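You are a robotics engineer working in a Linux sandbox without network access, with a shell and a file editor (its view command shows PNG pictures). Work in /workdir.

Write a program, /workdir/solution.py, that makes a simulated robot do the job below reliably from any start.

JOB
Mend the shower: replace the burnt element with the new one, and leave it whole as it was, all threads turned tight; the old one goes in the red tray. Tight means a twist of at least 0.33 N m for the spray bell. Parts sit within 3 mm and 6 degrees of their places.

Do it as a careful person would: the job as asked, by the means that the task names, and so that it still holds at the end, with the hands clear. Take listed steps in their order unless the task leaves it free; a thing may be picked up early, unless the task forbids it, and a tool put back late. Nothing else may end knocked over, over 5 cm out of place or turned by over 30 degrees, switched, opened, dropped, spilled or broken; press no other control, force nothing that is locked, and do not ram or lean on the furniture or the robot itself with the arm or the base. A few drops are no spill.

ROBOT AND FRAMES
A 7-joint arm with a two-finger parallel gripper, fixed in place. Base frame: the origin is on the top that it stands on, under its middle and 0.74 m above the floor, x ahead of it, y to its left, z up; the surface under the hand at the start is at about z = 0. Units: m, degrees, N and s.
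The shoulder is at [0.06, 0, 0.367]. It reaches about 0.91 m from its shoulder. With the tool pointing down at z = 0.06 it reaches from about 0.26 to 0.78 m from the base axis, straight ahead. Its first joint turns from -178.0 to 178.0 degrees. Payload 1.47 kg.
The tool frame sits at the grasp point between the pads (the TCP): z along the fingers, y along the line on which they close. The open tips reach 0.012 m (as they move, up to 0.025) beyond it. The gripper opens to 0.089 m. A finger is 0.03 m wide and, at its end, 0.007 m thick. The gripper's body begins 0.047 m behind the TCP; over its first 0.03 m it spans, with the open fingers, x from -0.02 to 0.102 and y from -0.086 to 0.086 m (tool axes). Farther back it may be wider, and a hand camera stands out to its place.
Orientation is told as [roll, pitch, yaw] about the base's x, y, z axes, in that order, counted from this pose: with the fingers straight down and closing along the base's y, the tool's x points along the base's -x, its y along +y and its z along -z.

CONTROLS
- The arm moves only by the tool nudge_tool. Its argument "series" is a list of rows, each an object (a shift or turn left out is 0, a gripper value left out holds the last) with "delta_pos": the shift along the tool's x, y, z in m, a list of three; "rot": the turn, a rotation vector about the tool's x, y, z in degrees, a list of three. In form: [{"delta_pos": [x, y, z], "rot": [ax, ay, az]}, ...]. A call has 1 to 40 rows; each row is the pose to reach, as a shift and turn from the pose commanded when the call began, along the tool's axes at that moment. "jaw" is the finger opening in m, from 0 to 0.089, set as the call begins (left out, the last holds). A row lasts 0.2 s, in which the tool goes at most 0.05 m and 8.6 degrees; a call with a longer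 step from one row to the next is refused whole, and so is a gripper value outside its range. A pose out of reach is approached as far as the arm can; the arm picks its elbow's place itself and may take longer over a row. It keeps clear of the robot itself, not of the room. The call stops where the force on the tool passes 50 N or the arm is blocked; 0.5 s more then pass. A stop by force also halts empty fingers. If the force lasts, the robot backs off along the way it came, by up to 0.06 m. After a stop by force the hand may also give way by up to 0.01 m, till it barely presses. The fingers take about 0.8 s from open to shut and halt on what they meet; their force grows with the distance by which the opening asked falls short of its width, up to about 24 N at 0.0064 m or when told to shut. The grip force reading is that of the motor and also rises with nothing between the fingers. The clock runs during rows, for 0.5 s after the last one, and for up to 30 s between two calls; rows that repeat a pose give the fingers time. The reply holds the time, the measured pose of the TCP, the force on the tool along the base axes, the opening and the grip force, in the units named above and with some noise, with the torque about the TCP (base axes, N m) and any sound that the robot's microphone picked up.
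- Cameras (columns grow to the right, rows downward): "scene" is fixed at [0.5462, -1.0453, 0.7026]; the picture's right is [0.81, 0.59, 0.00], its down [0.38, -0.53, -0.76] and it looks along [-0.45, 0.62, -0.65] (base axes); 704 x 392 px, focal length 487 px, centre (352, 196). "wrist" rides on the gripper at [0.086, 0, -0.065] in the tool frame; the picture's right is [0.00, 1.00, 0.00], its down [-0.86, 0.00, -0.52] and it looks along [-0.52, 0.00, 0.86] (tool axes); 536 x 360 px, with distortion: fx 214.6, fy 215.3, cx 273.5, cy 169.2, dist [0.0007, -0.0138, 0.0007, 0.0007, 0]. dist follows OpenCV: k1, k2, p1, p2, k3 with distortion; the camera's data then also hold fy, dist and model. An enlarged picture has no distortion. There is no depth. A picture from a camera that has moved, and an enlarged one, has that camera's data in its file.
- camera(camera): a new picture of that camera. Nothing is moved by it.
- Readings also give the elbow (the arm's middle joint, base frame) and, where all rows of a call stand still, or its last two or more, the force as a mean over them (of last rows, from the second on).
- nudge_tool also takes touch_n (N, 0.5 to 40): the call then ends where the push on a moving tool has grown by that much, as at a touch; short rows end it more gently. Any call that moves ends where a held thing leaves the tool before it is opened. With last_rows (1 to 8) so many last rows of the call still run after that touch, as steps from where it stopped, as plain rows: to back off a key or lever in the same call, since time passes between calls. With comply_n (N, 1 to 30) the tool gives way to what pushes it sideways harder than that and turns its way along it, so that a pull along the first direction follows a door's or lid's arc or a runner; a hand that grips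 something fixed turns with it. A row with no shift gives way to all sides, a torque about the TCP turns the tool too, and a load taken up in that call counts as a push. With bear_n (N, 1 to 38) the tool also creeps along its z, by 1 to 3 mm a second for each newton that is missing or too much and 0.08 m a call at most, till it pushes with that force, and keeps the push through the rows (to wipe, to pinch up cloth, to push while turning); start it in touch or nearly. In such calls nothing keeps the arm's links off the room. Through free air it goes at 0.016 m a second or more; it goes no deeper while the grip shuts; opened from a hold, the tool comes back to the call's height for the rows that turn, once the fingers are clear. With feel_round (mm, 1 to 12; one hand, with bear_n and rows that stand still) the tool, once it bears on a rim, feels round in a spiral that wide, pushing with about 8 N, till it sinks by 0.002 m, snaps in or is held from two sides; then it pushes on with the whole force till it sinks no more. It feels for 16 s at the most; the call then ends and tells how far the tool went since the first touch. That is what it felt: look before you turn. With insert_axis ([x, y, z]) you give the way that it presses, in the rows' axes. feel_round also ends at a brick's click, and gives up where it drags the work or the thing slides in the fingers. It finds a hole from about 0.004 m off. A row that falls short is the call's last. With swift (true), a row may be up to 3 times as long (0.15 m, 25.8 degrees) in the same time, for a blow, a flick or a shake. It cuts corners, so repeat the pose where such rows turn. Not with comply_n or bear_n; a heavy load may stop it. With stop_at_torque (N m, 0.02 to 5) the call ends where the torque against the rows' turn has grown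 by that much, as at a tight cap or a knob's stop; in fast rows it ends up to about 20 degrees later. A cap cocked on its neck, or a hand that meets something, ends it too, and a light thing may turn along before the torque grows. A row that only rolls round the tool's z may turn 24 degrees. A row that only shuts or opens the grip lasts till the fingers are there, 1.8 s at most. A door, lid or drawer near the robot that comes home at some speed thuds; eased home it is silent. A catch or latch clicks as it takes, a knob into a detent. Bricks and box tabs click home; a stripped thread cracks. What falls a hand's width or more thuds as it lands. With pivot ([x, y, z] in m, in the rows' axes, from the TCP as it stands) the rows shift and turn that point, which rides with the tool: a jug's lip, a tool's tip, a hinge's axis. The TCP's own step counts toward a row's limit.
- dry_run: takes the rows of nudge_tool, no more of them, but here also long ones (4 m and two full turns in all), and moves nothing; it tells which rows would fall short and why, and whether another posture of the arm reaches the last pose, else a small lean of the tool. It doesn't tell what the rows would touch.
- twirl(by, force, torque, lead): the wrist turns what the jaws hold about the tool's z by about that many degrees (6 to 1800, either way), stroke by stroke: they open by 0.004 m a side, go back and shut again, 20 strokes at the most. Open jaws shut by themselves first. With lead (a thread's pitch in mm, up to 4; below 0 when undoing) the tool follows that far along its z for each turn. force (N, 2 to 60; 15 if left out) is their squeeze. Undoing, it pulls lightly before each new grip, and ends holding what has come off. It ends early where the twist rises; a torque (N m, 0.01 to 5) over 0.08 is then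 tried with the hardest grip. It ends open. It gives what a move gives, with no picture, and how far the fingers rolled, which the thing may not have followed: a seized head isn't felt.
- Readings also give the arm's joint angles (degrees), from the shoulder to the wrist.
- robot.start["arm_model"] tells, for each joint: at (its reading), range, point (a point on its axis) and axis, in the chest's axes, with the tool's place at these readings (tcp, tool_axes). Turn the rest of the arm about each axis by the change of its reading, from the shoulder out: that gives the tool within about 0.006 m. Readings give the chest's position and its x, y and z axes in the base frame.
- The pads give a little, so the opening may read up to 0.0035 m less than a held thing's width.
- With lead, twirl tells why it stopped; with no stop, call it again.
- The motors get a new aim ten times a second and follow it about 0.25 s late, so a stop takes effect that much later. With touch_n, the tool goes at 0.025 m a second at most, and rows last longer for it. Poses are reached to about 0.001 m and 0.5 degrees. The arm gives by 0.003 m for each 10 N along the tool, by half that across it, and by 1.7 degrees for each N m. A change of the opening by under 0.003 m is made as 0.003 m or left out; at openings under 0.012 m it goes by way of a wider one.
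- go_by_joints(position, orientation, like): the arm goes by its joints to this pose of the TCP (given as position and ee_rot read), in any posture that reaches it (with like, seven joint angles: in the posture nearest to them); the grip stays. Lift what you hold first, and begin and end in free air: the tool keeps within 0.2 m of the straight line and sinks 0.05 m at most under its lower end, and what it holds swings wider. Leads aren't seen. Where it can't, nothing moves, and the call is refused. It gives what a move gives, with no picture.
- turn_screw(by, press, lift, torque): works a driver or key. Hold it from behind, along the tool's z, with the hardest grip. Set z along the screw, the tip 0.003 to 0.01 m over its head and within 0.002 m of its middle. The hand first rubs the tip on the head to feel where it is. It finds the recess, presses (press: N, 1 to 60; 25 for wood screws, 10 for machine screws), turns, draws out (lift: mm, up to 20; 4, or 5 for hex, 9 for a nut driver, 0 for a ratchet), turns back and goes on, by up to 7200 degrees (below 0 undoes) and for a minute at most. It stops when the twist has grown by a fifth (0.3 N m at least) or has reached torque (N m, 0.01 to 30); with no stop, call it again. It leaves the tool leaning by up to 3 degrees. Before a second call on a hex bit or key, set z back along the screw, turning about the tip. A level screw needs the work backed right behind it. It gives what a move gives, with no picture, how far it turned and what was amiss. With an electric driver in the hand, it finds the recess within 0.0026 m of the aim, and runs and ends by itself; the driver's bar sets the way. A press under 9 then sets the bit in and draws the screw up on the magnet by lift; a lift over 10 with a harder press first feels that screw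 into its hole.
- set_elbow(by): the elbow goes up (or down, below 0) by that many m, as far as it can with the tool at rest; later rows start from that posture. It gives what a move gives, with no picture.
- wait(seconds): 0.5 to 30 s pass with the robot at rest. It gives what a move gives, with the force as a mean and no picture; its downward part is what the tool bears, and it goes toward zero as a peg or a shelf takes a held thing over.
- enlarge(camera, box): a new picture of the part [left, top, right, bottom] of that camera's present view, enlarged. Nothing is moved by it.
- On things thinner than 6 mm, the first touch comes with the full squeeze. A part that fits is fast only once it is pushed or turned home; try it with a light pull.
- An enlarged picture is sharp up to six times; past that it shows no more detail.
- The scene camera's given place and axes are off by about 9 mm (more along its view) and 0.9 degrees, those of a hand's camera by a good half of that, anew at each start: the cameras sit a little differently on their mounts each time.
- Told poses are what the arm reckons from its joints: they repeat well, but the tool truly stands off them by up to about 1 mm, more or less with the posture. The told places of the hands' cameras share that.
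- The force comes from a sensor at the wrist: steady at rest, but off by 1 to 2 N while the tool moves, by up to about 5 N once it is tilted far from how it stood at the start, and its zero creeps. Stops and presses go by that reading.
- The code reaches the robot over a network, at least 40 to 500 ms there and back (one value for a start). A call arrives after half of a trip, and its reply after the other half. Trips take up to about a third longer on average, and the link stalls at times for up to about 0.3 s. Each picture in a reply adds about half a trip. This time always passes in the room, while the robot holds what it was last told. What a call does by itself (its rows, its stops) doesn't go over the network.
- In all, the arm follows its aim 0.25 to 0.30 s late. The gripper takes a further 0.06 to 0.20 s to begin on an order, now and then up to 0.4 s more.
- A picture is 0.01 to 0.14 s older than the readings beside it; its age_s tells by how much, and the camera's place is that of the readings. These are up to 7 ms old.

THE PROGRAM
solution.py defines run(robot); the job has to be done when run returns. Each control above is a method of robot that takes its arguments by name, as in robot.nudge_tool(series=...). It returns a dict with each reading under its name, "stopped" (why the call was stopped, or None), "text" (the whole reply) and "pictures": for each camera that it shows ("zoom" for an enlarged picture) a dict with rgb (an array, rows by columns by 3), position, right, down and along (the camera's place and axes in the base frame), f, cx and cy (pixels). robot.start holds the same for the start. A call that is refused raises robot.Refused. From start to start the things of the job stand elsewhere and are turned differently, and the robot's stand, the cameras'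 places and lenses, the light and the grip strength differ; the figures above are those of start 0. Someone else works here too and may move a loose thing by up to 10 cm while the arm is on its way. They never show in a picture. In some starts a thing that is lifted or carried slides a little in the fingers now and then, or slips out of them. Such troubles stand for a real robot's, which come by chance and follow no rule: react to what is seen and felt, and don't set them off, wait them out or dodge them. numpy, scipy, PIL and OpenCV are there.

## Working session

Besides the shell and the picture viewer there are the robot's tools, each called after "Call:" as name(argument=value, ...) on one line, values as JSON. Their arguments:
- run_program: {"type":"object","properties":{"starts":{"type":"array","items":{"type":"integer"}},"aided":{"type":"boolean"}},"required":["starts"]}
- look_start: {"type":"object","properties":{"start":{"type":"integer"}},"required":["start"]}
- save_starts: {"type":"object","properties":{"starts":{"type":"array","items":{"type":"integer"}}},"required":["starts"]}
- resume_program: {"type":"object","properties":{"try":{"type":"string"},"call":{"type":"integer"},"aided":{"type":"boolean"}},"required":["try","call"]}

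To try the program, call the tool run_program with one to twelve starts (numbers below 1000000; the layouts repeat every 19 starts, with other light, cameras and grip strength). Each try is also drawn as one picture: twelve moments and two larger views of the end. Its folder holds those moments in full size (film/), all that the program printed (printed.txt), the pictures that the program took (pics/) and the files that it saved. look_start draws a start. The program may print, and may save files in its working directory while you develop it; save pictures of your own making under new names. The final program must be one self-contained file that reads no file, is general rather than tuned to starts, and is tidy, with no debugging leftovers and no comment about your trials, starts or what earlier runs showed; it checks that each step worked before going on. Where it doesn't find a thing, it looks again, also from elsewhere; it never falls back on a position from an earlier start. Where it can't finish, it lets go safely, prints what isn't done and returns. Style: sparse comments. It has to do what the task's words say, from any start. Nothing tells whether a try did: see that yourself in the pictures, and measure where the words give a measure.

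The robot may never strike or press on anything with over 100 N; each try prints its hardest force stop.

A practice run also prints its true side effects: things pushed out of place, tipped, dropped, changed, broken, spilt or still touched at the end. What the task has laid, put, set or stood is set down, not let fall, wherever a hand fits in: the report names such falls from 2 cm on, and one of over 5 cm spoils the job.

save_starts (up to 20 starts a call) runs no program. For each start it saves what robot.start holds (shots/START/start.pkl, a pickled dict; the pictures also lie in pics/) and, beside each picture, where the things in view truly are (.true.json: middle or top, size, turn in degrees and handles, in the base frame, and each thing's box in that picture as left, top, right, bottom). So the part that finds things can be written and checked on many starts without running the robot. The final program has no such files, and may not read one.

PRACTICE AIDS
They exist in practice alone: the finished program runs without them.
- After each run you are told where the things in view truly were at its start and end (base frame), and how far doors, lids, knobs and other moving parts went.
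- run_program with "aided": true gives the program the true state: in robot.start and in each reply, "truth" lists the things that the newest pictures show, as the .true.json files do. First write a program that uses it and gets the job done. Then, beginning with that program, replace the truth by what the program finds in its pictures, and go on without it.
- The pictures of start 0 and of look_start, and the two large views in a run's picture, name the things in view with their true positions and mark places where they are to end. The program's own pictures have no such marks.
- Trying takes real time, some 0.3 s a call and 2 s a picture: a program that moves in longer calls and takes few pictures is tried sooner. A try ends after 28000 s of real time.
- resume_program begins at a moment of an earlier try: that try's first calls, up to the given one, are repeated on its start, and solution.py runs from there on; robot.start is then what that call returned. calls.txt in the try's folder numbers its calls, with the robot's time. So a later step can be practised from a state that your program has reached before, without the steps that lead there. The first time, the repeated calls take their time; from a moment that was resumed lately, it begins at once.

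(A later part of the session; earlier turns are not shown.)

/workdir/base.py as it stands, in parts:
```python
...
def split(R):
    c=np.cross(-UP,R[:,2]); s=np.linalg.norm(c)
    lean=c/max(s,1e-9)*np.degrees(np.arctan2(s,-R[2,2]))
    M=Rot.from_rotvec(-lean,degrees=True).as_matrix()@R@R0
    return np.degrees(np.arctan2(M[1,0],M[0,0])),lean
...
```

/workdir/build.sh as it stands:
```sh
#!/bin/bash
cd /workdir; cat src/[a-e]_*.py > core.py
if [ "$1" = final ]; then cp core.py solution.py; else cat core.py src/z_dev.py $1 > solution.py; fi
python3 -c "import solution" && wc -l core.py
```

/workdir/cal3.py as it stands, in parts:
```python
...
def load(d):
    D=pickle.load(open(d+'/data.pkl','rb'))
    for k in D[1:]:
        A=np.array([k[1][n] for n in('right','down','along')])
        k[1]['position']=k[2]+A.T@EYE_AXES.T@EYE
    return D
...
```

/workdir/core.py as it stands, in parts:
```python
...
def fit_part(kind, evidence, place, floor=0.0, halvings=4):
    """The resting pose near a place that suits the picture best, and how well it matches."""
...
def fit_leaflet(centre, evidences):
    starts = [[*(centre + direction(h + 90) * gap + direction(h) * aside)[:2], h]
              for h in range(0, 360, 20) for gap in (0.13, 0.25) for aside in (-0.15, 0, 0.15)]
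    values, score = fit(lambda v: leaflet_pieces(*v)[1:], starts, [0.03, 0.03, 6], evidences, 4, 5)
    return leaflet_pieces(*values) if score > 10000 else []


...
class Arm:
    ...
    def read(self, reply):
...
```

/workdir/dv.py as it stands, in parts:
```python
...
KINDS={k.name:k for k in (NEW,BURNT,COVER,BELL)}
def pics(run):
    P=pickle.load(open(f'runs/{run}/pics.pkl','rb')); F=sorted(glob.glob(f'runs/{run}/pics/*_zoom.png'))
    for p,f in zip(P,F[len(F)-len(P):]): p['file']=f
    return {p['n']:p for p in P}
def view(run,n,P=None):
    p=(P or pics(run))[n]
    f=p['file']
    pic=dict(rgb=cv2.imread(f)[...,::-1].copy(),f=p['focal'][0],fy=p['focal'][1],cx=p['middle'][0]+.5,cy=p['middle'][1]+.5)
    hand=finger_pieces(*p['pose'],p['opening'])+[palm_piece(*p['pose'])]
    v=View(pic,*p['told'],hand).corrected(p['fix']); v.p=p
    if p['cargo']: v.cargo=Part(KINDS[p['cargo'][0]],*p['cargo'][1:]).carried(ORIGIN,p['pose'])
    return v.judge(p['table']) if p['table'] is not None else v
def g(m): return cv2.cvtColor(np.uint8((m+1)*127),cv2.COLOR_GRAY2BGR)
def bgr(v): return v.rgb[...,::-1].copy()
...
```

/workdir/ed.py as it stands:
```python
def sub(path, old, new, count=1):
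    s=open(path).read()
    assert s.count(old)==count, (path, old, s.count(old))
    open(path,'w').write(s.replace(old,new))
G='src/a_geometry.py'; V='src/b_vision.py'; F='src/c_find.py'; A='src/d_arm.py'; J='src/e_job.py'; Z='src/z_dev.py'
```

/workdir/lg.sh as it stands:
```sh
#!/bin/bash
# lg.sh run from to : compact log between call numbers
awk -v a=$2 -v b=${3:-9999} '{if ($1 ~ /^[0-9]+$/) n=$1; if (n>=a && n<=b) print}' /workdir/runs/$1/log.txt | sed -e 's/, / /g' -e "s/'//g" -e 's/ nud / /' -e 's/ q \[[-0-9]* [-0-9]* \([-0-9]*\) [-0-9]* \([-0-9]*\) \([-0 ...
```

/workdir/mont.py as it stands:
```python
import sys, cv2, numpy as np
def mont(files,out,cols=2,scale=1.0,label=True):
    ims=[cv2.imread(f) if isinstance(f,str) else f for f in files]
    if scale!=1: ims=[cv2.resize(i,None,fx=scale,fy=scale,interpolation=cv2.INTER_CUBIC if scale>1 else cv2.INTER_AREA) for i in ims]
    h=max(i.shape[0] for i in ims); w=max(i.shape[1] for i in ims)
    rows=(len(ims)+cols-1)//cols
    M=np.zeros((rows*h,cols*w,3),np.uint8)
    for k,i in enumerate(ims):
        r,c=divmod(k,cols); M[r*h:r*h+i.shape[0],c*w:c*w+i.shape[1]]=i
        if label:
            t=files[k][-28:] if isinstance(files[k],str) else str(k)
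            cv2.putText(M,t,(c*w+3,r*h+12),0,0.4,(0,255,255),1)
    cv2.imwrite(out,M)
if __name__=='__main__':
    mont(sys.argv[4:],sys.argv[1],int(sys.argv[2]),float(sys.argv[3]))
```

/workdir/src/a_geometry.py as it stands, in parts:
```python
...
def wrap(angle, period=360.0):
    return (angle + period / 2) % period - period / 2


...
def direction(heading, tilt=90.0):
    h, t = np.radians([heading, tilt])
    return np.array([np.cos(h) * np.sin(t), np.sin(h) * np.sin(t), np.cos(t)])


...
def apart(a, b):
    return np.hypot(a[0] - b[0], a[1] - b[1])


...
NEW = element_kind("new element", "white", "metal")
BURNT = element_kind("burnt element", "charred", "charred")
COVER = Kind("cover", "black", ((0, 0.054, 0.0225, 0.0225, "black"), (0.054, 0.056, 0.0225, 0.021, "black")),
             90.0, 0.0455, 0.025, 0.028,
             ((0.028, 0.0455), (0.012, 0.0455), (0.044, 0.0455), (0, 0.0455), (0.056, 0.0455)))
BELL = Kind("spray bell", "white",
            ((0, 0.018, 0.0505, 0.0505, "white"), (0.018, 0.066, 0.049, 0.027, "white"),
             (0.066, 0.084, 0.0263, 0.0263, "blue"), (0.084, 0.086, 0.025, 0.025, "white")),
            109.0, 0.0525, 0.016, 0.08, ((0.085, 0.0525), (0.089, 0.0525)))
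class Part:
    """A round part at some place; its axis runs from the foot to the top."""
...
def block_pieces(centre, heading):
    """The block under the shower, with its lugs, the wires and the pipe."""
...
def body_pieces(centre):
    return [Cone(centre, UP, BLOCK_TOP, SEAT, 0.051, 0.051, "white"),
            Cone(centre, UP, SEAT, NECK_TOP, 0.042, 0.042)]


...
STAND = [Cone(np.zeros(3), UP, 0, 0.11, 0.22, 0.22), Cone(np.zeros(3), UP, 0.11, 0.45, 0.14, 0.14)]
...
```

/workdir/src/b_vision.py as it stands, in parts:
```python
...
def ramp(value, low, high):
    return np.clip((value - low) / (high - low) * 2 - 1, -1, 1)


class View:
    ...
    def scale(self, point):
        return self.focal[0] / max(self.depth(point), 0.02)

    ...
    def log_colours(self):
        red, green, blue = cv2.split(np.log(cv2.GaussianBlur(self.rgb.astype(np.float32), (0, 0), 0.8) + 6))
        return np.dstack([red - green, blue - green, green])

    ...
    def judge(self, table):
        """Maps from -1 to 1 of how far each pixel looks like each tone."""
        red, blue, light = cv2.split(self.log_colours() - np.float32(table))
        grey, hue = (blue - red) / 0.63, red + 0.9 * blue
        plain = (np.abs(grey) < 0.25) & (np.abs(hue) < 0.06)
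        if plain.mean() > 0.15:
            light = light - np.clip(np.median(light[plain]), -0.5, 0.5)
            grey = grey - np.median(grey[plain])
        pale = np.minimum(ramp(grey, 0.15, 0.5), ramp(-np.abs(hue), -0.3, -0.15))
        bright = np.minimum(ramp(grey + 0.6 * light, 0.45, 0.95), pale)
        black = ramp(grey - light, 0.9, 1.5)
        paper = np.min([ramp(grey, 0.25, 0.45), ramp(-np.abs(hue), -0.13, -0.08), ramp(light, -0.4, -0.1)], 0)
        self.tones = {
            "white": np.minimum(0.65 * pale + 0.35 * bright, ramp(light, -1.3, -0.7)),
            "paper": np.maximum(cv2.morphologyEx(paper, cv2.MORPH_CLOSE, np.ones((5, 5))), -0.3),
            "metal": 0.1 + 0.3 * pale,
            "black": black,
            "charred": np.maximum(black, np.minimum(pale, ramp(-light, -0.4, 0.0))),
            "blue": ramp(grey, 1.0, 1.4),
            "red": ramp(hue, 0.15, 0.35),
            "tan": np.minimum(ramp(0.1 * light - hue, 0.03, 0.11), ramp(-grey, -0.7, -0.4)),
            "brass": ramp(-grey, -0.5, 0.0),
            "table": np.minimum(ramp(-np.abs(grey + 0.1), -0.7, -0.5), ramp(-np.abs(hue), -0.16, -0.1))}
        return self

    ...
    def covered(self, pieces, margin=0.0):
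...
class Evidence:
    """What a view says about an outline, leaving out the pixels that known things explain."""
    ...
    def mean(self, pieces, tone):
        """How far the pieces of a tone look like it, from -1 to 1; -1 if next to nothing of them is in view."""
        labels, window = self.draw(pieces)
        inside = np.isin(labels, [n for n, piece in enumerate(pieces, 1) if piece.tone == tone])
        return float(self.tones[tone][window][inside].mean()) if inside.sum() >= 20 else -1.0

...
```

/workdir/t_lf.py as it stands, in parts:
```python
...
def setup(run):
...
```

Call:
run_program(starts=[74,75,76,77,78,79,80,81,82,86,88,91], aided=true)

```text
start 74: the program ran to its end; ended at 469 s after 247 calls; force stops 0; side effects: none; picture: runs/023_start74/film.png
truly, at the start (base frame, m): new element middle [0.344, -0.505, 0.015], turned -156.0 degrees; spray bell middle [0.148, -0.417, 0.105], turned -45.0 degrees; scrap tray top [0.245, -0.599, 0.004], turned -26.0 degrees; shower leaflet middle [0.337, -0.268, 0.133], turned -41.0 degrees
truly, at the end (base frame, m): spray bell middle [0.148, -0.417, 0.106], turned 152.0 degrees; burnt element middle [0.244, -0.598, 0.028], turned -45.0 degrees; scrap tray top [0.245, -0.599, 0.004], turned -26.0 degrees; shower leaflet middle [0.337, -0.268, 0.133], turned -41.0 degrees; red tray middle [0.245, -0.599, 0.011], turned -26.0 degrees
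The shower is mended.

start 75: the program ran to its end; ended at 762 s after 380 calls; force stops 0; side effects: none; picture: runs/023_start75/film.png
truly, at the start (base frame, m): new element middle [0.337, -0.564, 0.015], turned 170.0 degrees; spray bell middle [0.29, -0.346, 0.105], turned -45.0 degrees; scrap tray top [0.454, -0.45, 0.004], turned 4.0 degrees
truly, at the end (base frame, m): spray bell middle [0.29, -0.346, 0.106], turned -138.0 degrees; burnt element middle [0.457, -0.451, 0.028], turned -45.0 degrees; scrap tray top [0.454, -0.45, 0.004], turned 4.0 degrees; red tray middle [0.454, -0.45, 0.011], turned 4.0 degrees; shower leaflet middle [0.586, -0.244, 0.133], turned -38.0 degrees
[228s c109] SETBACK in take the new element slipped out of the fingers <new element [ 337.3 -564.2   45.1] t96 h170>
[364s c186] SETBACK in carry_over the cover slipped out of the fingers <cover [  20.7 -441.1  156.7] t0 h99>
[456s c236] SETBACK in lower the cover is upside down 
The shower is mended.

start 76: the program ran to its end; ended at 507 s after 248 calls; force stops 0; side effects: none; picture: runs/023_start76/film.png
truly, at the start (base frame, m): new element middle [0.128, -0.567, 0.015], turned -64.0 degrees; spray bell middle [0.219, -0.488, 0.105], turned -45.0 degrees; scrap tray top [0.301, -0.647, 0.004], turned 48.0 degrees
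truly, at the end (base frame, m): spray bell middle [0.219, -0.488, 0.106], turned -132.0 degrees; burnt element middle [0.3, -0.648, 0.028], turned -45.0 degrees; scrap tray top [0.301, -0.647, 0.004], turned 48.0 degrees; red tray middle [0.301, -0.647, 0.011], turned 48.0 degrees; shower leaflet middle [0.427, -0.304, 0.133], turned -38.0 degrees
The shower is mended.

start 77: the program ran to its end; ended at 582 s after 247 calls; force stops 0; side effects: none; picture: runs/023_start77/film.png
truly, at the start (base frame, m): new element middle [0.324, -0.521, 0.015], turned -179.0 degrees; spray bell middle [0.184, -0.382, 0.105], turned -45.0 degrees; scrap tray top [0.409, -0.603, 0.004], turned -64.0 degrees; shower leaflet middle [0.352, -0.143, 0.133], turned -40.0 degrees
truly, at the end (base frame, m): spray bell middle [0.184, -0.382, 0.106], turned 155.0 degrees; burnt element middle [0.41, -0.604, 0.028], turned -45.0 degrees; scrap tray top [0.409, -0.603, 0.004], turned -64.0 degrees; shower leaflet middle [0.352, -0.143, 0.133], turned -40.0 degrees; red tray middle [0.409, -0.603, 0.011], turned -64.0 degrees
The shower is mended.

start 78: the program ran to its end; ended at 469 s after 245 calls; force stops 0; side effects: none; picture: runs/023_start78/film.png
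truly, at the start (base frame, m): new element middle [0.186, -0.478, 0.015], turned 25.0 degrees; spray bell middle [0.219, -0.346, 0.105], turned -45.0 degrees; scrap tray top [0.392, -0.617, 0.004], turned -42.0 degrees; red tray middle [0.392, -0.617, 0.011], turned -42.0 degrees; shower leaflet middle [0.423, -0.109, 0.133], turned -52.0 degrees
truly, at the end (base frame, m): spray bell middle [0.219, -0.346, 0.106], turned 132.0 degrees; burnt element middle [0.392, -0.617, 0.028], turned -45.0 degrees; scrap tray top [0.392, -0.617, 0.004], turned -42.0 degrees; shower leaflet middle [0.423, -0.109, 0.133], turned -52.0 degrees; red tray middle [0.392, -0.617, 0.011], turned -42.0 degrees
The shower is mended.

start 79: the program ran to its end; ended at 359 s after 206 calls; force stops 0; side effects: none; picture: runs/023_start79/film.png
truly, at the start (base frame, m): new element middle [0.4, -0.458, 0.015], turned -123.0 degrees; spray bell middle [0.29, -0.346, 0.105], turned -45.0 degrees; scrap tray top [0.468, -0.585, 0.004], turned -14.0 degrees; shower leaflet middle [0.413, -0.154, 0.133], turned -53.0 degrees
truly, at the end (base frame, m): heating chamber cover middle [0.252, -0.467, 0.028], turned -43.0 degrees; new element middle [0.29, -0.346, 0.086], turned -46.0 degrees; spray bell middle [0.161, -0.48, 0.043], turned 55.0 degrees; burnt element middle [0.467, -0.588, 0.028], turned -45.0 degrees; scrap tray top [0.468, -0.585, 0.004], turned -14.0 degrees; red tray middle [0.468, -0.585, 0.011], turned -14.0 degrees; shower leaflet middle [0.413, -0.154, 0.133], turned -53.0 degrees
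[322s c174] SETBACK in take the cover is no longer where it was seen 
[329s c180] SETBACK in take the cover is no longer where it was seen 
[335s c186] SETBACK in take the cover is no longer where it was seen 
[342s c192] SETBACK in take the cover is no longer where it was seen 
[349s c198] SETBACK in take the cover is no longer where it was seen 
[356s c204] SETBACK in take the cover is no longer where it was seen 
Stopped: the cover is no longer where it was seen. Not done: put the cover back, screw the spray bell on tight.

start 80: the program ran to its end; ended at 529 s after 260 calls; force stops 0; side effects: none; picture: runs/023_start80/film.png
truly, at the start (base frame, m): new element middle [0.348, -0.537, 0.015], turned -110.0 degrees; spray bell middle [0.184, -0.452, 0.105], turned -45.0 degrees; scrap tray top [0.265, -0.631, 0.004], turned -26.0 degrees
truly, at the end (base frame, m): spray bell middle [0.184, -0.452, 0.106], turned 155.0 degrees; burnt element middle [0.265, -0.631, 0.028], turned -45.0 degrees; scrap tray top [0.265, -0.631, 0.004], turned -26.0 degrees; shower leaflet middle [0.357, -0.264, 0.133], turned -61.0 degrees; red tray middle [0.265, -0.631, 0.011], turned -26.0 degrees
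[104s c53] SETBACK in take_off the spray bell slipped out of the fingers <spray bell [ 184.5 -452.7  184.4] t0 h155>
The shower is mended.

start 81: the program ran to its end; ended at 609 s after 252 calls; force stops 0; side effects: none; picture: runs/023_start81/film.png
truly, at the start (base frame, m): new element middle [0.365, -0.444, 0.015], turned 33.0 degrees; spray bell middle [0.219, -0.417, 0.105], turned -45.0 degrees; scrap tray top [0.25, -0.668, 0.004], turned 6.0 degrees
truly, at the end (base frame, m): spray bell middle [0.219, -0.417, 0.106], turned -135.0 degrees; burnt element middle [0.25, -0.669, 0.028], turned -45.0 degrees; scrap tray top [0.25, -0.668, 0.004], turned 6.0 degrees; shower leaflet middle [0.418, -0.216, 0.133], turned -49.0 degrees; red tray middle [0.25, -0.668, 0.011], turned 6.0 degrees
[243s c104] SETBACK in take the new element is no longer where it was seen 
The shower is mended.

start 82: the program ran to its end; ended at 535 s after 248 calls; force stops 0; side effects: none; picture: runs/023_start82/film.png
truly, at the start (base frame, m): new element middle [0.402, -0.449, 0.015], turned -74.0 degrees; spray bell middle [0.29, -0.417, 0.105], turned -45.0 degrees; scrap tray top [0.458, -0.57, 0.004], turned 157.0 degrees
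truly, at the end (base frame, m): spray bell middle [0.29, -0.417, 0.106], turned -134.0 degrees; burnt element middle [0.458, -0.571, 0.028], turned -45.0 degrees; scrap tray top [0.458, -0.57, 0.004], turned 157.0 degrees; shower leaflet middle [0.544, -0.327, 0.133], turned -35.0 degrees; red tray middle [0.458, -0.57, 0.011], turned 157.0 degrees
The shower is mended.

start 86: the program ran to its end; ended at 630 s after 315 calls; force stops 0; side effects: none; picture: runs/023_start86/film.png
truly, at the start (base frame, m): new element middle [0.526, 0.347, 0.015], turned 17.0 degrees; spray bell middle [0.573, 0.276, 0.105], turned -135.0 degrees; scrap tray top [0.401, 0.106, 0.004], turned 164.0 degrees
truly, at the end (base frame, m): 
[384s c183] SETBACK in find the cover isn't found 
[414s c197] SETBACK in take the cover is no longer where it was seen 
[432s c209] SETBACK in take the cover is no longer where it was seen 
[449s c221] SETBACK in take the cover is no longer where it was seen 
[466s c233] SETBACK in take the cover is no longer where it was seen 
[607s c306] SETBACK in lower the cover is upside down 
Stopped: the cover is upside down. Not done: put the cover back, screw the spray bell on tight.

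start 88: the program ran to its end; ended at 474 s after 246 calls; force stops 0; side effects: none; picture: runs/023_start88/film.png
truly, at the start (base frame, m): new element middle [0.084, -0.481, 0.015], turned -85.0 degrees; spray bell middle [0.149, -0.417, 0.105], turned -45.0 degrees; scrap tray top [0.304, -0.66, 0.004], turned -71.0 degrees; shower leaflet middle [0.33, -0.315, 0.133], turned -46.0 degrees
truly, at the end (base frame, m): spray bell middle [0.149, -0.417, 0.106], turned -130.0 degrees; burnt element middle [0.303, -0.661, 0.028], turned -45.0 degrees; scrap tray top [0.304, -0.66, 0.004], turned -71.0 degrees; shower leaflet middle [0.33, -0.315, 0.133], turned -46.0 degrees; red tray middle [0.304, -0.66, 0.011], turned -71.0 degrees
The shower is mended.

start 91: the program ran to its end; ended at 852 s after 486 calls; force stops 0; side effects: none; picture: runs/023_start91/film.png
truly, at the start (base frame, m): new element middle [0.308, -0.47, 0.015], turned -58.0 degrees; spray bell middle [0.219, -0.417, 0.105], turned -45.0 degrees; scrap tray top [0.373, -0.574, 0.004], turned 43.0 degrees; shower leaflet middle [0.47, -0.315, 0.133], turned -33.0 degrees
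truly, at the end (base frame, m): spray bell middle [0.219, -0.417, 0.106], turned -137.0 degrees; burnt element middle [0.372, -0.573, 0.028], turned -45.0 degrees; scrap tray top [0.373, -0.574, 0.004], turned 43.0 degrees; shower leaflet middle [0.47, -0.315, 0.133], turned -33.0 degrees; red tray middle [0.373, -0.574, 0.011], turned 43.0 degrees
[313s c175] SETBACK in carry_over the cover slipped out of the fingers <cover [  78.4 -429.8  166.1] t0 h32>
[366s c208] SETBACK in lower the cover is upside down 
[483s c282] SETBACK in carry_over the cover slipped out of the fingers <cover [ -95.1 -493.5  149.8] t0 h58>
[565s c332] SETBACK in lower the cover is upside down 
[648s c381] SETBACK in take the hand can't get at the cover 
The shower is mended.
```

```bash
cd /workdir && W=150 ./lg.sh 023_start79 168 182; echo; W=150 ./lg.sh 023_start86 160 200 | grep -v " F \["
```

```text
168 317.3 1 {jaw: 0.089} [0.2997 -0.54 0.1575] [0.0 -0.2 114.1] F [-0.25 -0.55 -0.18] T 0.0 o 0.0887 q -18,14,49,-9 
<< hover True
169 enlarge {camera: wrist box: [0 0 536 360]}
<< fit_part (<cover [ 298.8 -539.4   28. ] t0 h-0>,0.7650)
>> inspect <cover [ 298.8 -539.4   28. ] t0 h-0>
170 enlarge {camera: wrist box: [179 81 366 207]}
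<< fit_part (<cover [ 298.8 -539.4   28. ] t0 h-0>,0.7564)
<< inspect <cover [ 298.8 -539.4   28. ] t0 h-0>
<< find <cover [ 298.8 -539.4   28. ] t0 h-0>
<< upright <cover [ 298.8 -539.4   28. ] t0 h-0>
>> take <cover [ 298.8 -539.4   28. ] t0 h-0> .
171 319.8 5  [0.2992 -0.539 0.1036] [0.1 -0.2 114.1] F [-0.2 -0.6 0.0] T 0.0 o 0.0887 q -17,16,43,-10 
>> inspect <cover [ 298.8 -539.4   28. ] t0 h-0>
172 enlarge {camera: wrist box: [152 92 392 253]}
<< fit_part (<cover [ 250.3 -468.4   28. ] t0 h-0>,0.6297)
<< inspect <cover [ 250.3 -468.4   28. ] t0 h-0>
173 321.9 5  [0.251 -0.4678 0.1036] [0.3 -0.1 142.1] F [-0.4 -0.6 0.2] T 0.0 o 0.0887 q -13,11,32,-37 
>> inspect <cover [ 250.3 -468.4   28. ] t0 h-0>
174 enlarge {camera: wrist box: [152 92 392 254]}
<< fit_part (<cover [ 229.5 -460.    22.5] t90 h15>,0.2969)
## SETBACK in take the cover is no longer where it was seen 
>> free_hand
175 323.6 3  [0.2504 -0.468 0.144] [0.0 -0.1 142.0] F [-0.3 0.1 0.0] T 0.0 o 0.0887 q -14,9,37,-36 
>> cover_on
>> fetch cover .
>> take_off cover
<< take_off False
>> upright cover .
>> find cover
>> hover [ 0.2503 -0.4684  0.028 ] 0.1300
176 325.5 6  [0.2509 -0.4678 0.1577] [-0.1 0.0 112.3] F [0.2 -0.2 -0.2] T 0.0 o 0.0887 q -20,12,39,-8 
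<< hover True
177 enlarge {camera: wrist box: [0 0 536 360]}
<< fit_part (<cover [ 249.2 -466.6   28. ] t0 h-0>,0.7720)
>> inspect <cover [ 249.2 -466.6   28. ] t0 h-0>
178 enlarge {camera: wrist box: [180 82 366 208]}
<< fit_part (<cover [ 249.2 -465.9   28. ] t0 h-0>,0.7382)
<< inspect <cover [ 249.2 -465.9   28. ] t0 h-0>
<< find <cover [ 249.2 -465.9   28. ] t0 h-0>
<< upright <cover [ 249.2 -465.9   28. ] t0 h-0>
>> take <cover [ 249.2 -465.9   28. ] t0 h-0> .
179 328.6 8  [0.2494 -0.4657 0.1035] [0.0 -0.2 142.0] F [-0.3 -0.6 0.1] T 0.01 o 0.0887 q -13,11,32,-38 
>> inspect <cover [ 249.2 -465.9   28. ] t0 h-0>
180 enlarge {camera: wrist box: [151 92 392 253]}
<< fit_part (<cover [ 229.6 -460.3   22.5] t90 h15>,0.3172)
## SETBACK in take the cover is no longer where it was seen 
>> free_hand
181 330.2 3  [0.2496 -0.4654 0.144] [0.0 -0.1 142.0] F [-0.2 -0.3 0.0] T 0.0 o 0.0887 q -15,9,37,-36 
>> cover_on
>> fetch cover .
>> take_off cover
<< take_off False
>> upright cover .
>> find cover
>> hover [ 0.2492 -0.4659  0.028 ] 0.1300
182 332.3 6  [0.2489 -0.4655 0.1574] [-0.1 -0.1 112.1] F [-0.2 -0.1 0.1] T 0.0 o 0.0884 q -20,12,39,-8 
<< hover True

>> press_home
>> touch_top new element
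<< touch_top 0.0019
>> feel_top new element 0.0040
>> touch_top new element 0.0040
<< touch_top 0.0009
<< feel_top 0.0009
>> cover_on
>> fetch cover .
>> take_off cover
<< take_off False
>> upright cover .
>> find cover
>> hover [ 0.1096 -0.2558  0.028 ] 0.1300
<< hover True
177 enlarge {camera: wrist box: [0 0 536 360]}
<< fit_part (<cover [-323.8 -329.6   22.5] t90 h177>,0.2307)
<< fit_part (<cover [441.2 225.7  28. ] t0 h0>,0.1665)
>> hover [ 0.1096 -0.2558  0.028 ] 0.2800
<< hover True
180 enlarge {camera: wrist box: [0 0 536 360]}
<< fit_part (<cover [-286.9 -332.3   22.5] t90 h180>,0.2294)
>> hover [ 0.1477 -0.4521  0.    ] 0.2800
<< hover True
183 enlarge {camera: wrist box: [0 0 536 360]}
<< fit_part (<spray bell [355.3 306.9  39.6] t109 h-24>,0.3583)
<< fit_part (<cover [ 306.2 -554.2   22.5] t90 h99>,0.0059)
<< fit_part (<cover [-245.4 -404.5   22.5] t90 h162>,0.2527)
<< fit_part (<cover [ 477.4 -473.    22.5] t90 h-84>,0.1294)
>> hover [ 0.2606 -0.1246  0.    ] 0.2800
<< hover False
>> hover [-0.0795 -0.1906  0.    ] 0.2800
<< hover False
## SETBACK in find the cover isnt found 
>> free_hand
>> cover_on
>> fetch cover .
>> take_off cover
>> catch cover
>> feel_top cover 0.0550
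>> touch_top cover 0.0550
<< touch_top inf
<< feel_top inf
<< catch False
<< take_off False
>> upright cover .
>> find cover
>> hover [0.5728 0.2758 0.028 ] 0.1300
<< hover True
192 enlarge {camera: wrist box: [0 0 536 360]}
<< fit_part (<cover [437.5 216.1  22.5] t90 h-150>,0.5897)
>> inspect <cover [437.5 216.1  22.5] t90 h-150>
193 enlarge {camera: wrist box: [197 189 337 283]}
<< fit_part (<cover [438.2 218.2  22.5] t90 h28>,0.5677)
<< inspect <cover [438.2 218.2  22.5] t90 h28>
<< find <cover [438.2 218.2  22.5] t90 h28>
>> take <cover [438.2 218.2  22.5] t90 h28> .
>> inspect <cover [438.2 218.2  22.5] t90 h28>
195 enlarge {camera: wrist box: [133 47 425 243]}
<< fit_part (<cover [437.5 217.5  22.5] t90 h-120>,0.6340)
<< inspect <cover [437.5 217.5  22.5] t90 h60>
>> inspect <cover [437.5 217.5  22.5] t90 h60>
197 enlarge {camera: wrist box: [146 80 417 262]}
<< fit_part (<cover [441.7 220.4  28. ] t0 h0>,0.8141)
<< inspect <cover [441.7 220.4  28. ] t180 h-180>
## SETBACK in take the cover is no longer where it was seen 
>> free_hand
>> cover_on
>> fetch cover .
>> take_off cover
<< take_off False
>> upright cover .
>> find cover
>> hover [0.4417 0.2204 0.028 ] 0.1300
<< hover True
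200 enlarge {camera: wrist box: [0 0 536 360]}
<< fit_part (<cover [445.4 220.6  28. ] t0 h0>,0.5288)
<< fit_part (<cover [ 134.7 -242.1   22.5] t90 h0>,0.2761)
<< fit_part (<cover [-173.2  490.3   28. ] t0 h0>,0.1274)
>> inspect <cover [445.4 220.6  28. ] t0 h0>
```

```bash
cd /workdir && grep -h "fit_part (<cover" runs/02[23]_*/log.txt | sed -e 's/.*t\([0-9]*\) h.*,\(.*\))/\2/' | sort -n | awk '{printf "%.2f ",$1}'
```

```text
0.00 0.00 0.00 0.00 0.01 0.01 0.03 0.03 0.04 0.04 0.05 0.05 0.05 0.05 0.08 0.08 0.09 0.10 0.11 0.12 0.12 0.12 0.13 0.13 0.13 0.13 0.13 0.13 0.14 0.15 0.15 0.17 0.17 0.20 0.23 0.23 0.25 0.28 0.28 0.29 0.30 0.30 0.30 0.32 0.32 0.32 0.32 0.32 0.33 0.34 0.35 0.36 0.37 0.37 0.38 0.39 0.39 0.41 0.41 0.42 0.43 0.43 0.43 0.43 0.45 0.45 0.45 0.45 0.46 0.46 0.47 0.48 0.51 0.51 0.51 0.52 0.52 0.52 0.52 0.52 0.53 0.53 0.54 0.54 0.57 0.59 0.61 0.61 0.61 0.61 0.61 0.61 0.62 0.62 0.62 0.63 0.63 0.63 0.65 0.66 0.66 0.66 0.66 0.66 0.67 0.67 0.67 0.68 0.68 0.69 0.69 0.70 0.71 0.71 0.72 0.72 0.72 0.72 0.73 0.73 0.73 0.73 0.73 0.74 0.74 0.74 0.74 0.74 0.74 0.74 0.75 0.75 0.75 0.75 0.75 0.75 0.75 0.75 0.75 0.75 0.76 0.76 0.76 0.76 0.76 0.76 0.76 0.76 0.76 0.77 0.77 0.77 0.77 0.77 0.77 0.77 0.77 0.77 0.77 0.77 0.77 0.77 0.77 0.77 0.78 0.78 0.78 0.78 0.78 0.78 0.78 0.78 0.78 0.78 0.78 0.78 0.78 0.78 0.78 0.78 0.78 0.79 0.79 0.79 0.79 0.79 0.79 0.79 0.79 0.79 0.79 0.79 0.80 0.80 0.80 0.80 0.80 0.80 0.81 0.81 0.81 0.81 0.81 0.81 0.81 0.81 0.81 0.81 0.81 0.81 0.81 0.81 0.81 0.81 0.81 0.81 0.81 0.81 0.81 0.81 0.82 0.82 0.82 0.82 0.82 0.82 0.82 0.82 0.82 0.82 0.82 0.82 0.82 0.83 0.83 0.83 0.83 0.83 0.83 0.83 0.84 0.84 0.84 0.84 0.84 0.84 0.84 0.84 0.85 0.85 0.86 0.86 0.86 0.86 0.86 0.86 0.86 0.86 0.86 0.86 0.86 0.87 0.87 0.87 0.87 0.87 0.87 0.87 0.87 0.87 0.87 0.87 0.87 0.88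 0.88 0.88 0.88 0.88 0.88 0.88 0.88 0.88 0.88 0.89 0.89 0.89 0.89 0.89 0.89 0.90 0.91 0.92 0.93 
```

```bash
cd /workdir && W=150 ./lg.sh 023_start86 0 160 | grep -v " F \[" | grep -n -i "cover" | head -30; cat > t_a.py <<'EOF'
from dv import *
import sys
rows=[]
tone=sys.argv[1]
for a in sys.argv[2:]:
    run,n=a.split(':'); v=view(run,int(n)); e=Evidence(v,STAND)
    rows.append(np.vstack([cv2.resize(x,(400,268)) for x in (bgr(v),g(e.tones[tone]))]))
k=4
rows+=[rows[0]*0]*(-len(rows)%k)
cv2.imwrite('v/a.png',np.vstack([np.hstack(rows[i:i+k]) for i in range(0,len(rows),k)]))
EOF
python3 t_a.py black 023_start79:172 023_start79:174 023_start79:177 023_start79:178 023_start86:192 023_start86:193 023_start86:195 023_start86:197
```

```text
71:>> set_aside cover
72:>> take_off cover
73:>> catch cover
74:>> feel_top cover 0.0060
75:>> touch_top cover 0.0060
78:>> grip_seated cover 0.0003 -0.0000 0
79:>> close_on <cover [572.8 275.8  90.3] t0 h0> <grasp w0.0455 o0.066 c0.00 spin0 lean0>
85:>> inspect <cover [440.  220.   28.1] t0 h2>
87:<< fit_part (<cover [442.8 220.7  28. ] t0 h0>,0.4099)
88:>> find cover
93:<< fit_part (<cover [444.6 220.6  28. ] t0 h0>,0.5101)
94:<< fit_part (<cover [ 127.2 -249.4   22.5] t90 h-6>,0.3032)
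95:<< fit_part (<cover [-148.   489.4   22.5] t90 h69>,0.1467)
96:>> inspect <cover [444.6 220.6  28. ] t0 h0>
98:<< fit_part (<cover [442.5 220.6  28. ] t0 h0>,0.3539)
99:>> inspect <cover [ 127.2 -249.4   22.5] t90 h-6>
101:<< fit_part (<cover [ 109.6 -255.8   22.5] t90 h-45>,0.5221)
102:<< inspect <cover [ 109.6 -255.8   22.5] t90 h-45>
103:<< find <cover [ 109.6 -255.8   22.5] t90 h-45>
104:<< set_down <cover [ 109.6 -255.8   22.5] t90 h-45>
105:<< park <cover [ 109.6 -255.8   22.5] t90 h-45>
149:<< fit_part (<cover [  95.7 -201.    22.5] t90 h36>,0.0310)
150:<< fit_part (<cover [ 174.  -332.8   22.5] t90 h-24>,0.1190)
178:<< fit_part (<cover [ 146.4 -311.2   22.5] t90 h-39>,0.3164)
```

View /workdir/v/a.png

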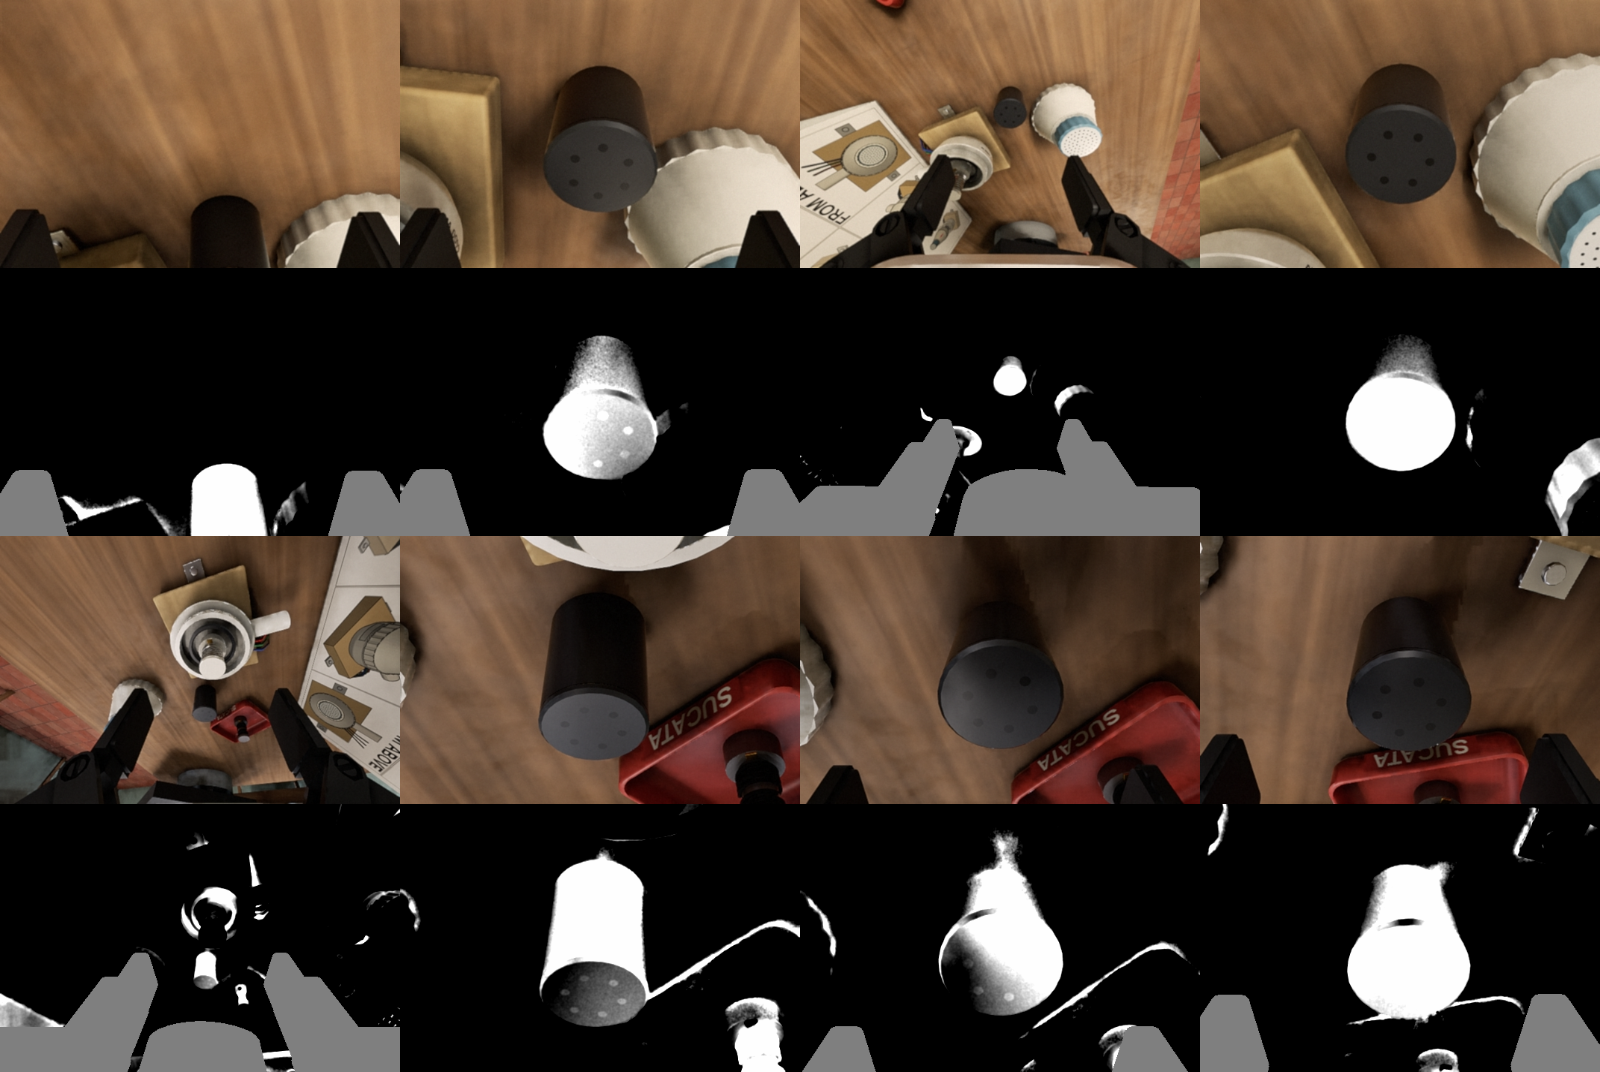

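```bash
cd /workdir && cat > t_cl.py <<'EOF'
from t_lf import *
NAMES={'heating chamber cover':COVER,'new element':NEW,'spray bell':BELL,'burnt element':BURNT}
def true_part(kind,t):
    return [Part(kind,t['centre'],direction(h,t['tilt'])) for h in ([0] if t['tilt'] in (0,180) else [t['yaw'],t['yaw']+180])]
def cases(run):
    try: P=pics(run); sh,views,known,T,bh=setup(run)
    except Exception as e: return []
    fixed=body_pieces(sh)+[p for p in block_pieces(sh,bh) if p.tone!='tan']+fit_leaflet(sh,[Evidence(v,known) for v in views])
    L=open(f'runs/{run}/log.txt').read()
    out=[]
    for m in re.finditer(r'>> inspect <([a-z ]+) \[.*\n(\d+) enlarge.*\n<< fit_part \(<.*?\[(.*?)\] t(\d+) h(-?\d+)>,(.*)\)',L):
        kind=KINDS[m[1]]; n=int(m[2]); p=P[n]
        name=[k for k,v in NAMES.items() if v is kind][0]; t=p['truth'].get(name)
        if not t: continue
        others=[q for k,v in NAMES.items() if v is not kind and k in p['truth'] for q in true_part(v,p['truth'][k])[0].pieces]
        out.append(dict(run=run,n=n,kind=kind.name,t=t,guess=np.array(p['args'][0]),known=fixed+others+STAND,fit=(np.array(m[3].split(),float)/1000,int(m[4]),int(m[5]),float(m[6])),P={n:p}))
    return out
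if __name__=='__main__':
    from multiprocessing import Pool
    runs=[d[5:] for d in sorted(sum([glob.glob('runs/'+a) for a in sys.argv[1:]],[]))]
    C=sum(Pool(2).map(cases,runs),[]); pickle.dump(C,open('cases.pkl','wb'))
    for k in KINDS:
        c=[x for x in C if x['kind']==k and apart(x['guess'],x['t']['centre'])<0.015]
        print(k,len(c),'match pct',np.percentile([x['fit'][3] for x in c],[0,2,5,10,25,50]).round(2),'err pct',np.percentile([apart(x['fit'][0],x['t']['centre'])*1000 for x in c],[50,90,98,100]).round(1))
        print('  far',[(x['run'][1:],x['n'],round(x['fit'][3],2),int(apart(x['fit'][0],x['t']['centre'])*1000)) for x in C if x['kind']==k and apart(x['fit'][0],x['t']['centre'])>0.006 and x['fit'][3]>0.45])
EOF
python3 t_cl.py '015*' '016*' '017*' '018*' '019*' '022*' '023*'
```

```text
new element 646 match pct [0.18 0.42 0.62 0.74 0.82 0.88] err pct [ 0.8  1.8  4.2 78.6]
  far []
burnt element 77 match pct [0.43 0.49 0.6  0.63 0.74 0.77] err pct [2.9 3.9 4.7 5.9]
  far []
cover 365 match pct [0.3  0.36 0.43 0.62 0.75 0.81] err pct [ 0.9  2.2  5.7 23.6]
  far [('16_start12', 272, 0.73, 6), ('23_start86', 81, 0.52, 579)]
spray bell 239 match pct [0.08 0.54 0.63 0.71 0.75 0.81] err pct [ 1.   1.7  2.3 19. ]
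  far []
```

```bash
cd /workdir && cat > t_cs.py <<'EOF'
from t_cl import *
C=pickle.load(open('cases.pkl','rb'))
def feats(v):
    red, blue, light = cv2.split(v.log_colours() - np.float32(v.p['table']))
    grey, hue = (blue - red) / 0.63, red + 0.9 * blue
    plain = (np.abs(grey) < 0.25) & (np.abs(hue) < 0.06)
    if plain.mean() > 0.15:
        light = light - np.clip(np.median(light[plain]), -0.5, 0.5)
        grey = grey - np.median(grey[plain])
    return np.dstack([grey,hue,light])
def sample(kind,N=150):
    rng=np.random.default_rng(0); I=[];O=[];W=[]
    for i,x in enumerate(C):
        if x['kind']!=kind.name or apart(x['guess'],x['t']['centre'])>0.015: continue
        v=view(x['run'],x['n'],x['P']); e=Evidence(v,x['known']); f=feats(v)
        good=apart(x['fit'][0],x['t']['centre'])<0.003 and abs(x['fit'][1]%180-x['t']['tilt']%180)<20
        part=Part(kind,x['fit'][0],direction(x['fit'][2],x['fit'][1])) if good else true_part(kind,x['t'])[0]
        mm=v.scale(part.centre)/1000
        m=v.covered(part.pieces)
        di=cv2.distanceTransform(np.uint8(m),cv2.DIST_L2,3)/mm; do=cv2.distanceTransform(np.uint8(~m),cv2.DIST_L2,3)/mm
        a=f[(di>1.5)&e.open]; b=f[(do>1.5)&(do<12)&e.open]
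        if len(a)<N or len(b)<N: continue
        I.append(a[rng.choice(len(a),N)]); O.append(b[rng.choice(len(b),N)]); W.append(i)
    return np.array(I),np.array(O),W
def scat(I,O,ax=(0,2),rx=(-1.5,2.5),ry=(-3,1.5)):
    im=np.zeros((500,500,3),np.uint8)
    for A,ch in ((I,1),(O,2)):
        A=A.reshape(-1,3); H=np.histogram2d(A[:,ax[1]],A[:,ax[0]],250,[ry,rx])[0][::-1]
        im[...,ch]=cv2.resize(np.uint8(np.clip(np.log1p(H)*70,0,255)),(500,500),interpolation=0)
    st=0.5 if rx[1]-rx[0]>2 else 0.2
    for t in np.arange(-3,3,st):
        u=int((t-rx[0])/(rx[1]-rx[0])*500); cv2.line(im,(u,0),(u,500),(90,40,40)); cv2.putText(im,'%.1f'%t,(u,495),0,.35,(255,255,255))
    for t in np.arange(-3,3,.5):
        w=int(500-(t-ry[0])/(ry[1]-ry[0])*500); cv2.line(im,(0,w),(500,w),(90,40,40)); cv2.putText(im,'%.1f'%t,(0,w),0,.35,(255,255,255))
    return im
if __name__=='__main__':
    S={k.name:sample(k) for k in (COVER,BURNT)}; pickle.dump(S,open('samples.pkl','wb'))
    cv2.imwrite('v/a.png',np.vstack([np.hstack([scat(I,O),scat(I,O,(1,2),(-.6,.6))]) for I,O,W in S.values()]))
EOF
python3 t_cs.py
```

```text
(no output)
```

View /workdir/v/a.png

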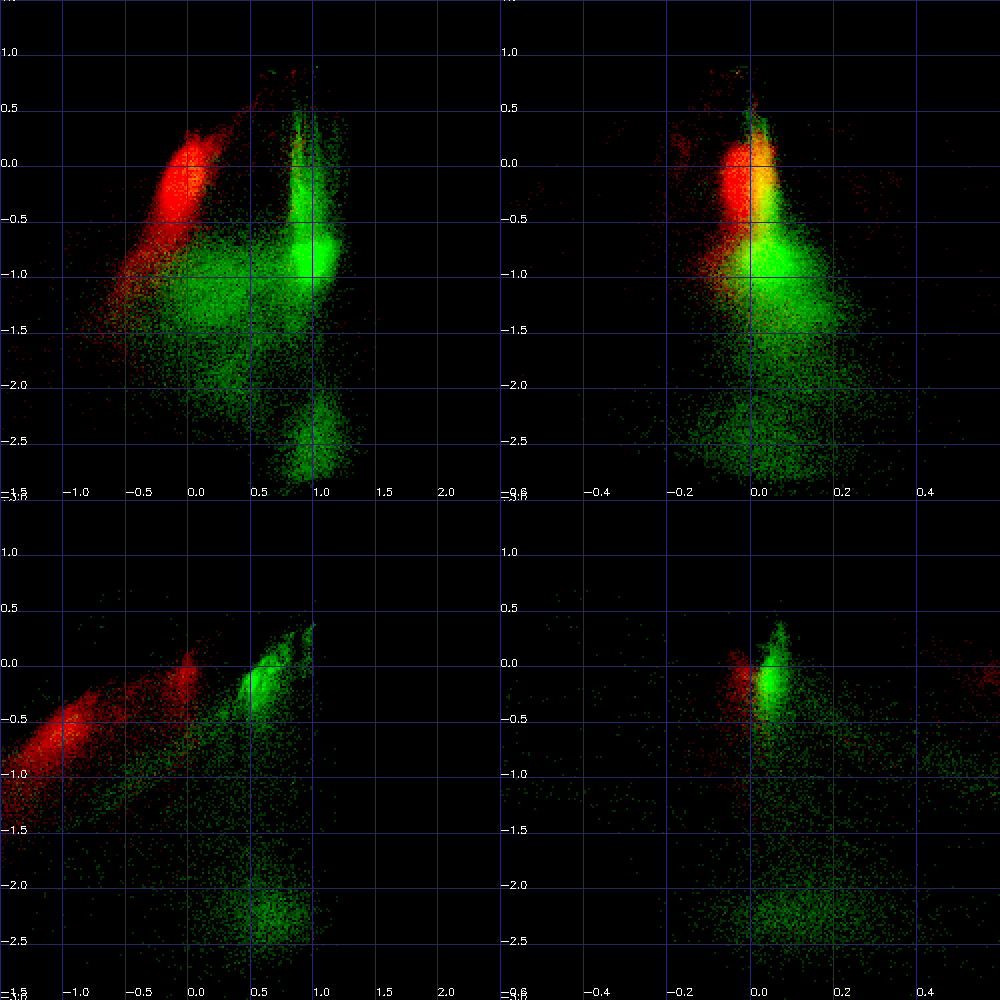

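```bash
cd /workdir && cat > t_cb.py <<'EOF'
from t_cs import *
def mk(k,a,b,c,d,lo=-1):
    return lambda G,H,L: np.minimum(ramp(G-k*L,a,b),np.maximum(ramp(-L,c,d),lo))
FORMS={'old':lambda G,H,L: ramp(G-L,.9,1.5),
 'A':mk(.6,.25,.6,-.6,.2),
 'B':mk(.6,.3,.7,-.6,.2),
 'C':mk(.75,.35,.8,-.7,.1),
 'D':mk(.5,.2,.55,-.8,0.),
}
def ev(i):
    x=C[i]; v=view(x['run'],x['n'],x['P']); f=feats(v); out={}
    for k,F in FORMS.items():
        v.tones['black']=F(*cv2.split(f)); e=Evidence(v,x['known'])
        p,m=fit_part(COVER,e,x['guess'],0 if x['t']['centre'][2]<0.05 else x['t']['foot_top_z'][0])
        out[k]=(m,apart(p.centre,x['t']['centre'])*1000,abs(wrap(p.tilt-x['t']['tilt'],180)))
    return out
if __name__=='__main__':
    from multiprocessing import Pool
    idx=[i for i,x in enumerate(C) if x['kind']=='cover' and apart(x['guess'],x['t']['centre'])<0.015]
    R=Pool(2).map(ev,idx)
    for k in FORMS:
        a=np.array([r[k] for r in R]); print(k,'match',np.percentile(a[:,0],[0,2,5,10,25,50]).round(2),'err',np.percentile(a[:,1],[50,90,98,100]).round(1),'tilt wrong',(a[:,2]>30).sum(),[(C[idx[j]]['run'],C[idx[j]]['n']) for j in np.argsort(a[:,0])[:3]])
    neg=[i for i,x in enumerate(C) if x['kind'] in('new element','spray bell','burnt element')][::5]
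    R=Pool(2).map(ev,neg)
    for k in FORMS:
        print(k,[(kk[:5],np.percentile([r[k][0] for r,i in zip(R,neg) if C[i]['kind']==kk],[50,90,100]).round(2)) for kk in('new element','spray bell','burnt element')])
EOF
time python3 t_cb.py; python3 t_a.py black 023_start86:73 023_start86:77 023_start86:79 023_start86:81 023_start91:179 023_start91:183 023_start91:213 023_start91:218 2>&1 | tail -1;  W=150 ./lg.sh 023_start91 175 225 | grep -v " F \[" | grep -A1 "enlarge" | grep -v "^--" | cut -c1-90;  W=150 ./lg.sh 023_start86 70 82 | grep  "enlarge"
```

```text
old match [0.29 0.36 0.43 0.62 0.76 0.81] err [ 0.9  2.1  5.7 23.6] tilt wrong 8 [('023_start79', 174), ('023_start79', 186), ('023_start79', 180)]
A match [0.37 0.64 0.66 0.74 0.82 0.89] err [0.9 1.9 3.7 7. ] tilt wrong 1 [('023_start86', 273), ('017_start4', 178), ('015_start14', 230)]
B match [0.38 0.66 0.7  0.77 0.85 0.9 ] err [0.9 2.  3.8 6.3] tilt wrong 1 [('023_start86', 273), ('017_start4', 178), ('015_start14', 230)]
C match [0.37 0.64 0.7  0.76 0.84 0.91] err [0.8 1.9 3.5 7. ] tilt wrong 1 [('023_start86', 273), ('017_start4', 178), ('015_start14', 230)]
D match [0.37 0.63 0.72 0.76 0.83 0.89] err [0.9 2.1 3.7 6.3] tilt wrong 1 [('023_start86', 273), ('017_start4', 178), ('015_start14', 230)]
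old [('new e', array([0.  , 0.1 , 0.45])), ('spray', array([0.1 , 0.3 , 0.37])), ('burnt', array([0.01, 0.08, 0.12]))]
A [('new e', array([0.  , 0.18, 0.34])), ('spray', array([0.08, 0.29, 0.42])), ('burnt', array([0.29, 0.36, 0.4 ]))]
B [('new e', array([0.  , 0.12, 0.34])), ('spray', array([0.07, 0.3 , 0.35])), ('burnt', array([0.26, 0.34, 0.38]))]
C [('new e', array([0.  , 0.14, 0.28])), ('spray', array([0.11, 0.36, 0.47])), ('burnt', array([0.25, 0.34, 0.36]))]
D [('new e', array([0.  , 0.26, 0.39])), ('spray', array([0.13, 0.28, 0.57])), ('burnt', array([0.31, 0.39, 0.42]))]
KeyError: 73
179 enlarge {camera: wrist box: [0 0 536 360]}
<< fit_part (<burnt element [ 303.7 -581.6   14.9] t96 h60>,0.0059)
180 enlarge {camera: wrist box: [320 56 472 158]}
<< fit_part (<cover [ -70.7 -454.3   22.5] t90 h-164>,0.7763)
182 enlarge {camera: wrist box: [145 95 397 264]}
<< fit_part (<cover [ -72.1 -453.6   22.5] t90 h-164>,0.7034)
194 enlarge {camera: wrist box: [145 94 397 264]}
<< fit_part (<cover [ -82.4 -456.6   28. ] t0 h-0>,0.7248)
197 enlarge {camera: wrist box: [0 0 536 360]}
<< fit_part (<cover [ -83.4 -457.1   28. ] t0 h-0>,0.7383)
198 enlarge {camera: wrist box: [179 80 365 205]}
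<< fit_part (<cover [ -82.7 -456.4   28. ] t0 h-0>,0.7430)
200 enlarge {camera: wrist box: [152 91 390 251]}
<< fit_part (<cover [ -82.7 -455.7   28. ] t0 h-0>,0.8115)
207 enlarge {camera: wrist box: [140 131 401 306]}
<< fit_slide <cover [ 220.3 -417.   166.1] t0 h178>
215 enlarge {camera: wrist box: [151 92 390 252]}
<< fit_part (<cover [ -40.7 -440.    28. ] t0 h-0>,0.8201)
219 enlarge {camera: wrist box: [0 0 536 360]}
<< fit_part (<cover [ -41.6 -440.    28. ] t0 h-0>,0.7384)
220 enlarge {camera: wrist box: [180 80 366 205]}
<< fit_part (<cover [ -40.9 -439.3   28. ] t0 h-0>,0.7666)
222 enlarge {camera: wrist box: [151 91 390 251]}
<< fit_part (<cover [ -40.9 -439.3   28. ] t0 h-0>,0.8027)
76 enlarge {camera: wrist box: [148 85 398 253]}
79 enlarge {camera: wrist box: [0 0 536 360]}
80 enlarge {camera: wrist box: [178 71 374 202]}
81 enlarge {camera: wrist box: [347 303 431 360]}
real	3m20.286s
user	6m24.696s
sys	0m5.384s
```

```bash
cd /workdir && python3 - <<'EOF'
from ed import *
sub(V,"        black = ramp(grey - light, 0.9, 1.5)\n","        black = np.minimum(ramp(grey - 0.6 * light, 0.3, 0.7), ramp(-light, -0.6, 0.2))\n")
EOF
./build.sh; python3 t_a.py black 023_start86:76 023_start86:81 023_start86:273 017_start4:178 023_start91:180 023_start91:182 023_start91:194 023_start91:200
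```

```text
1517 core.py
```

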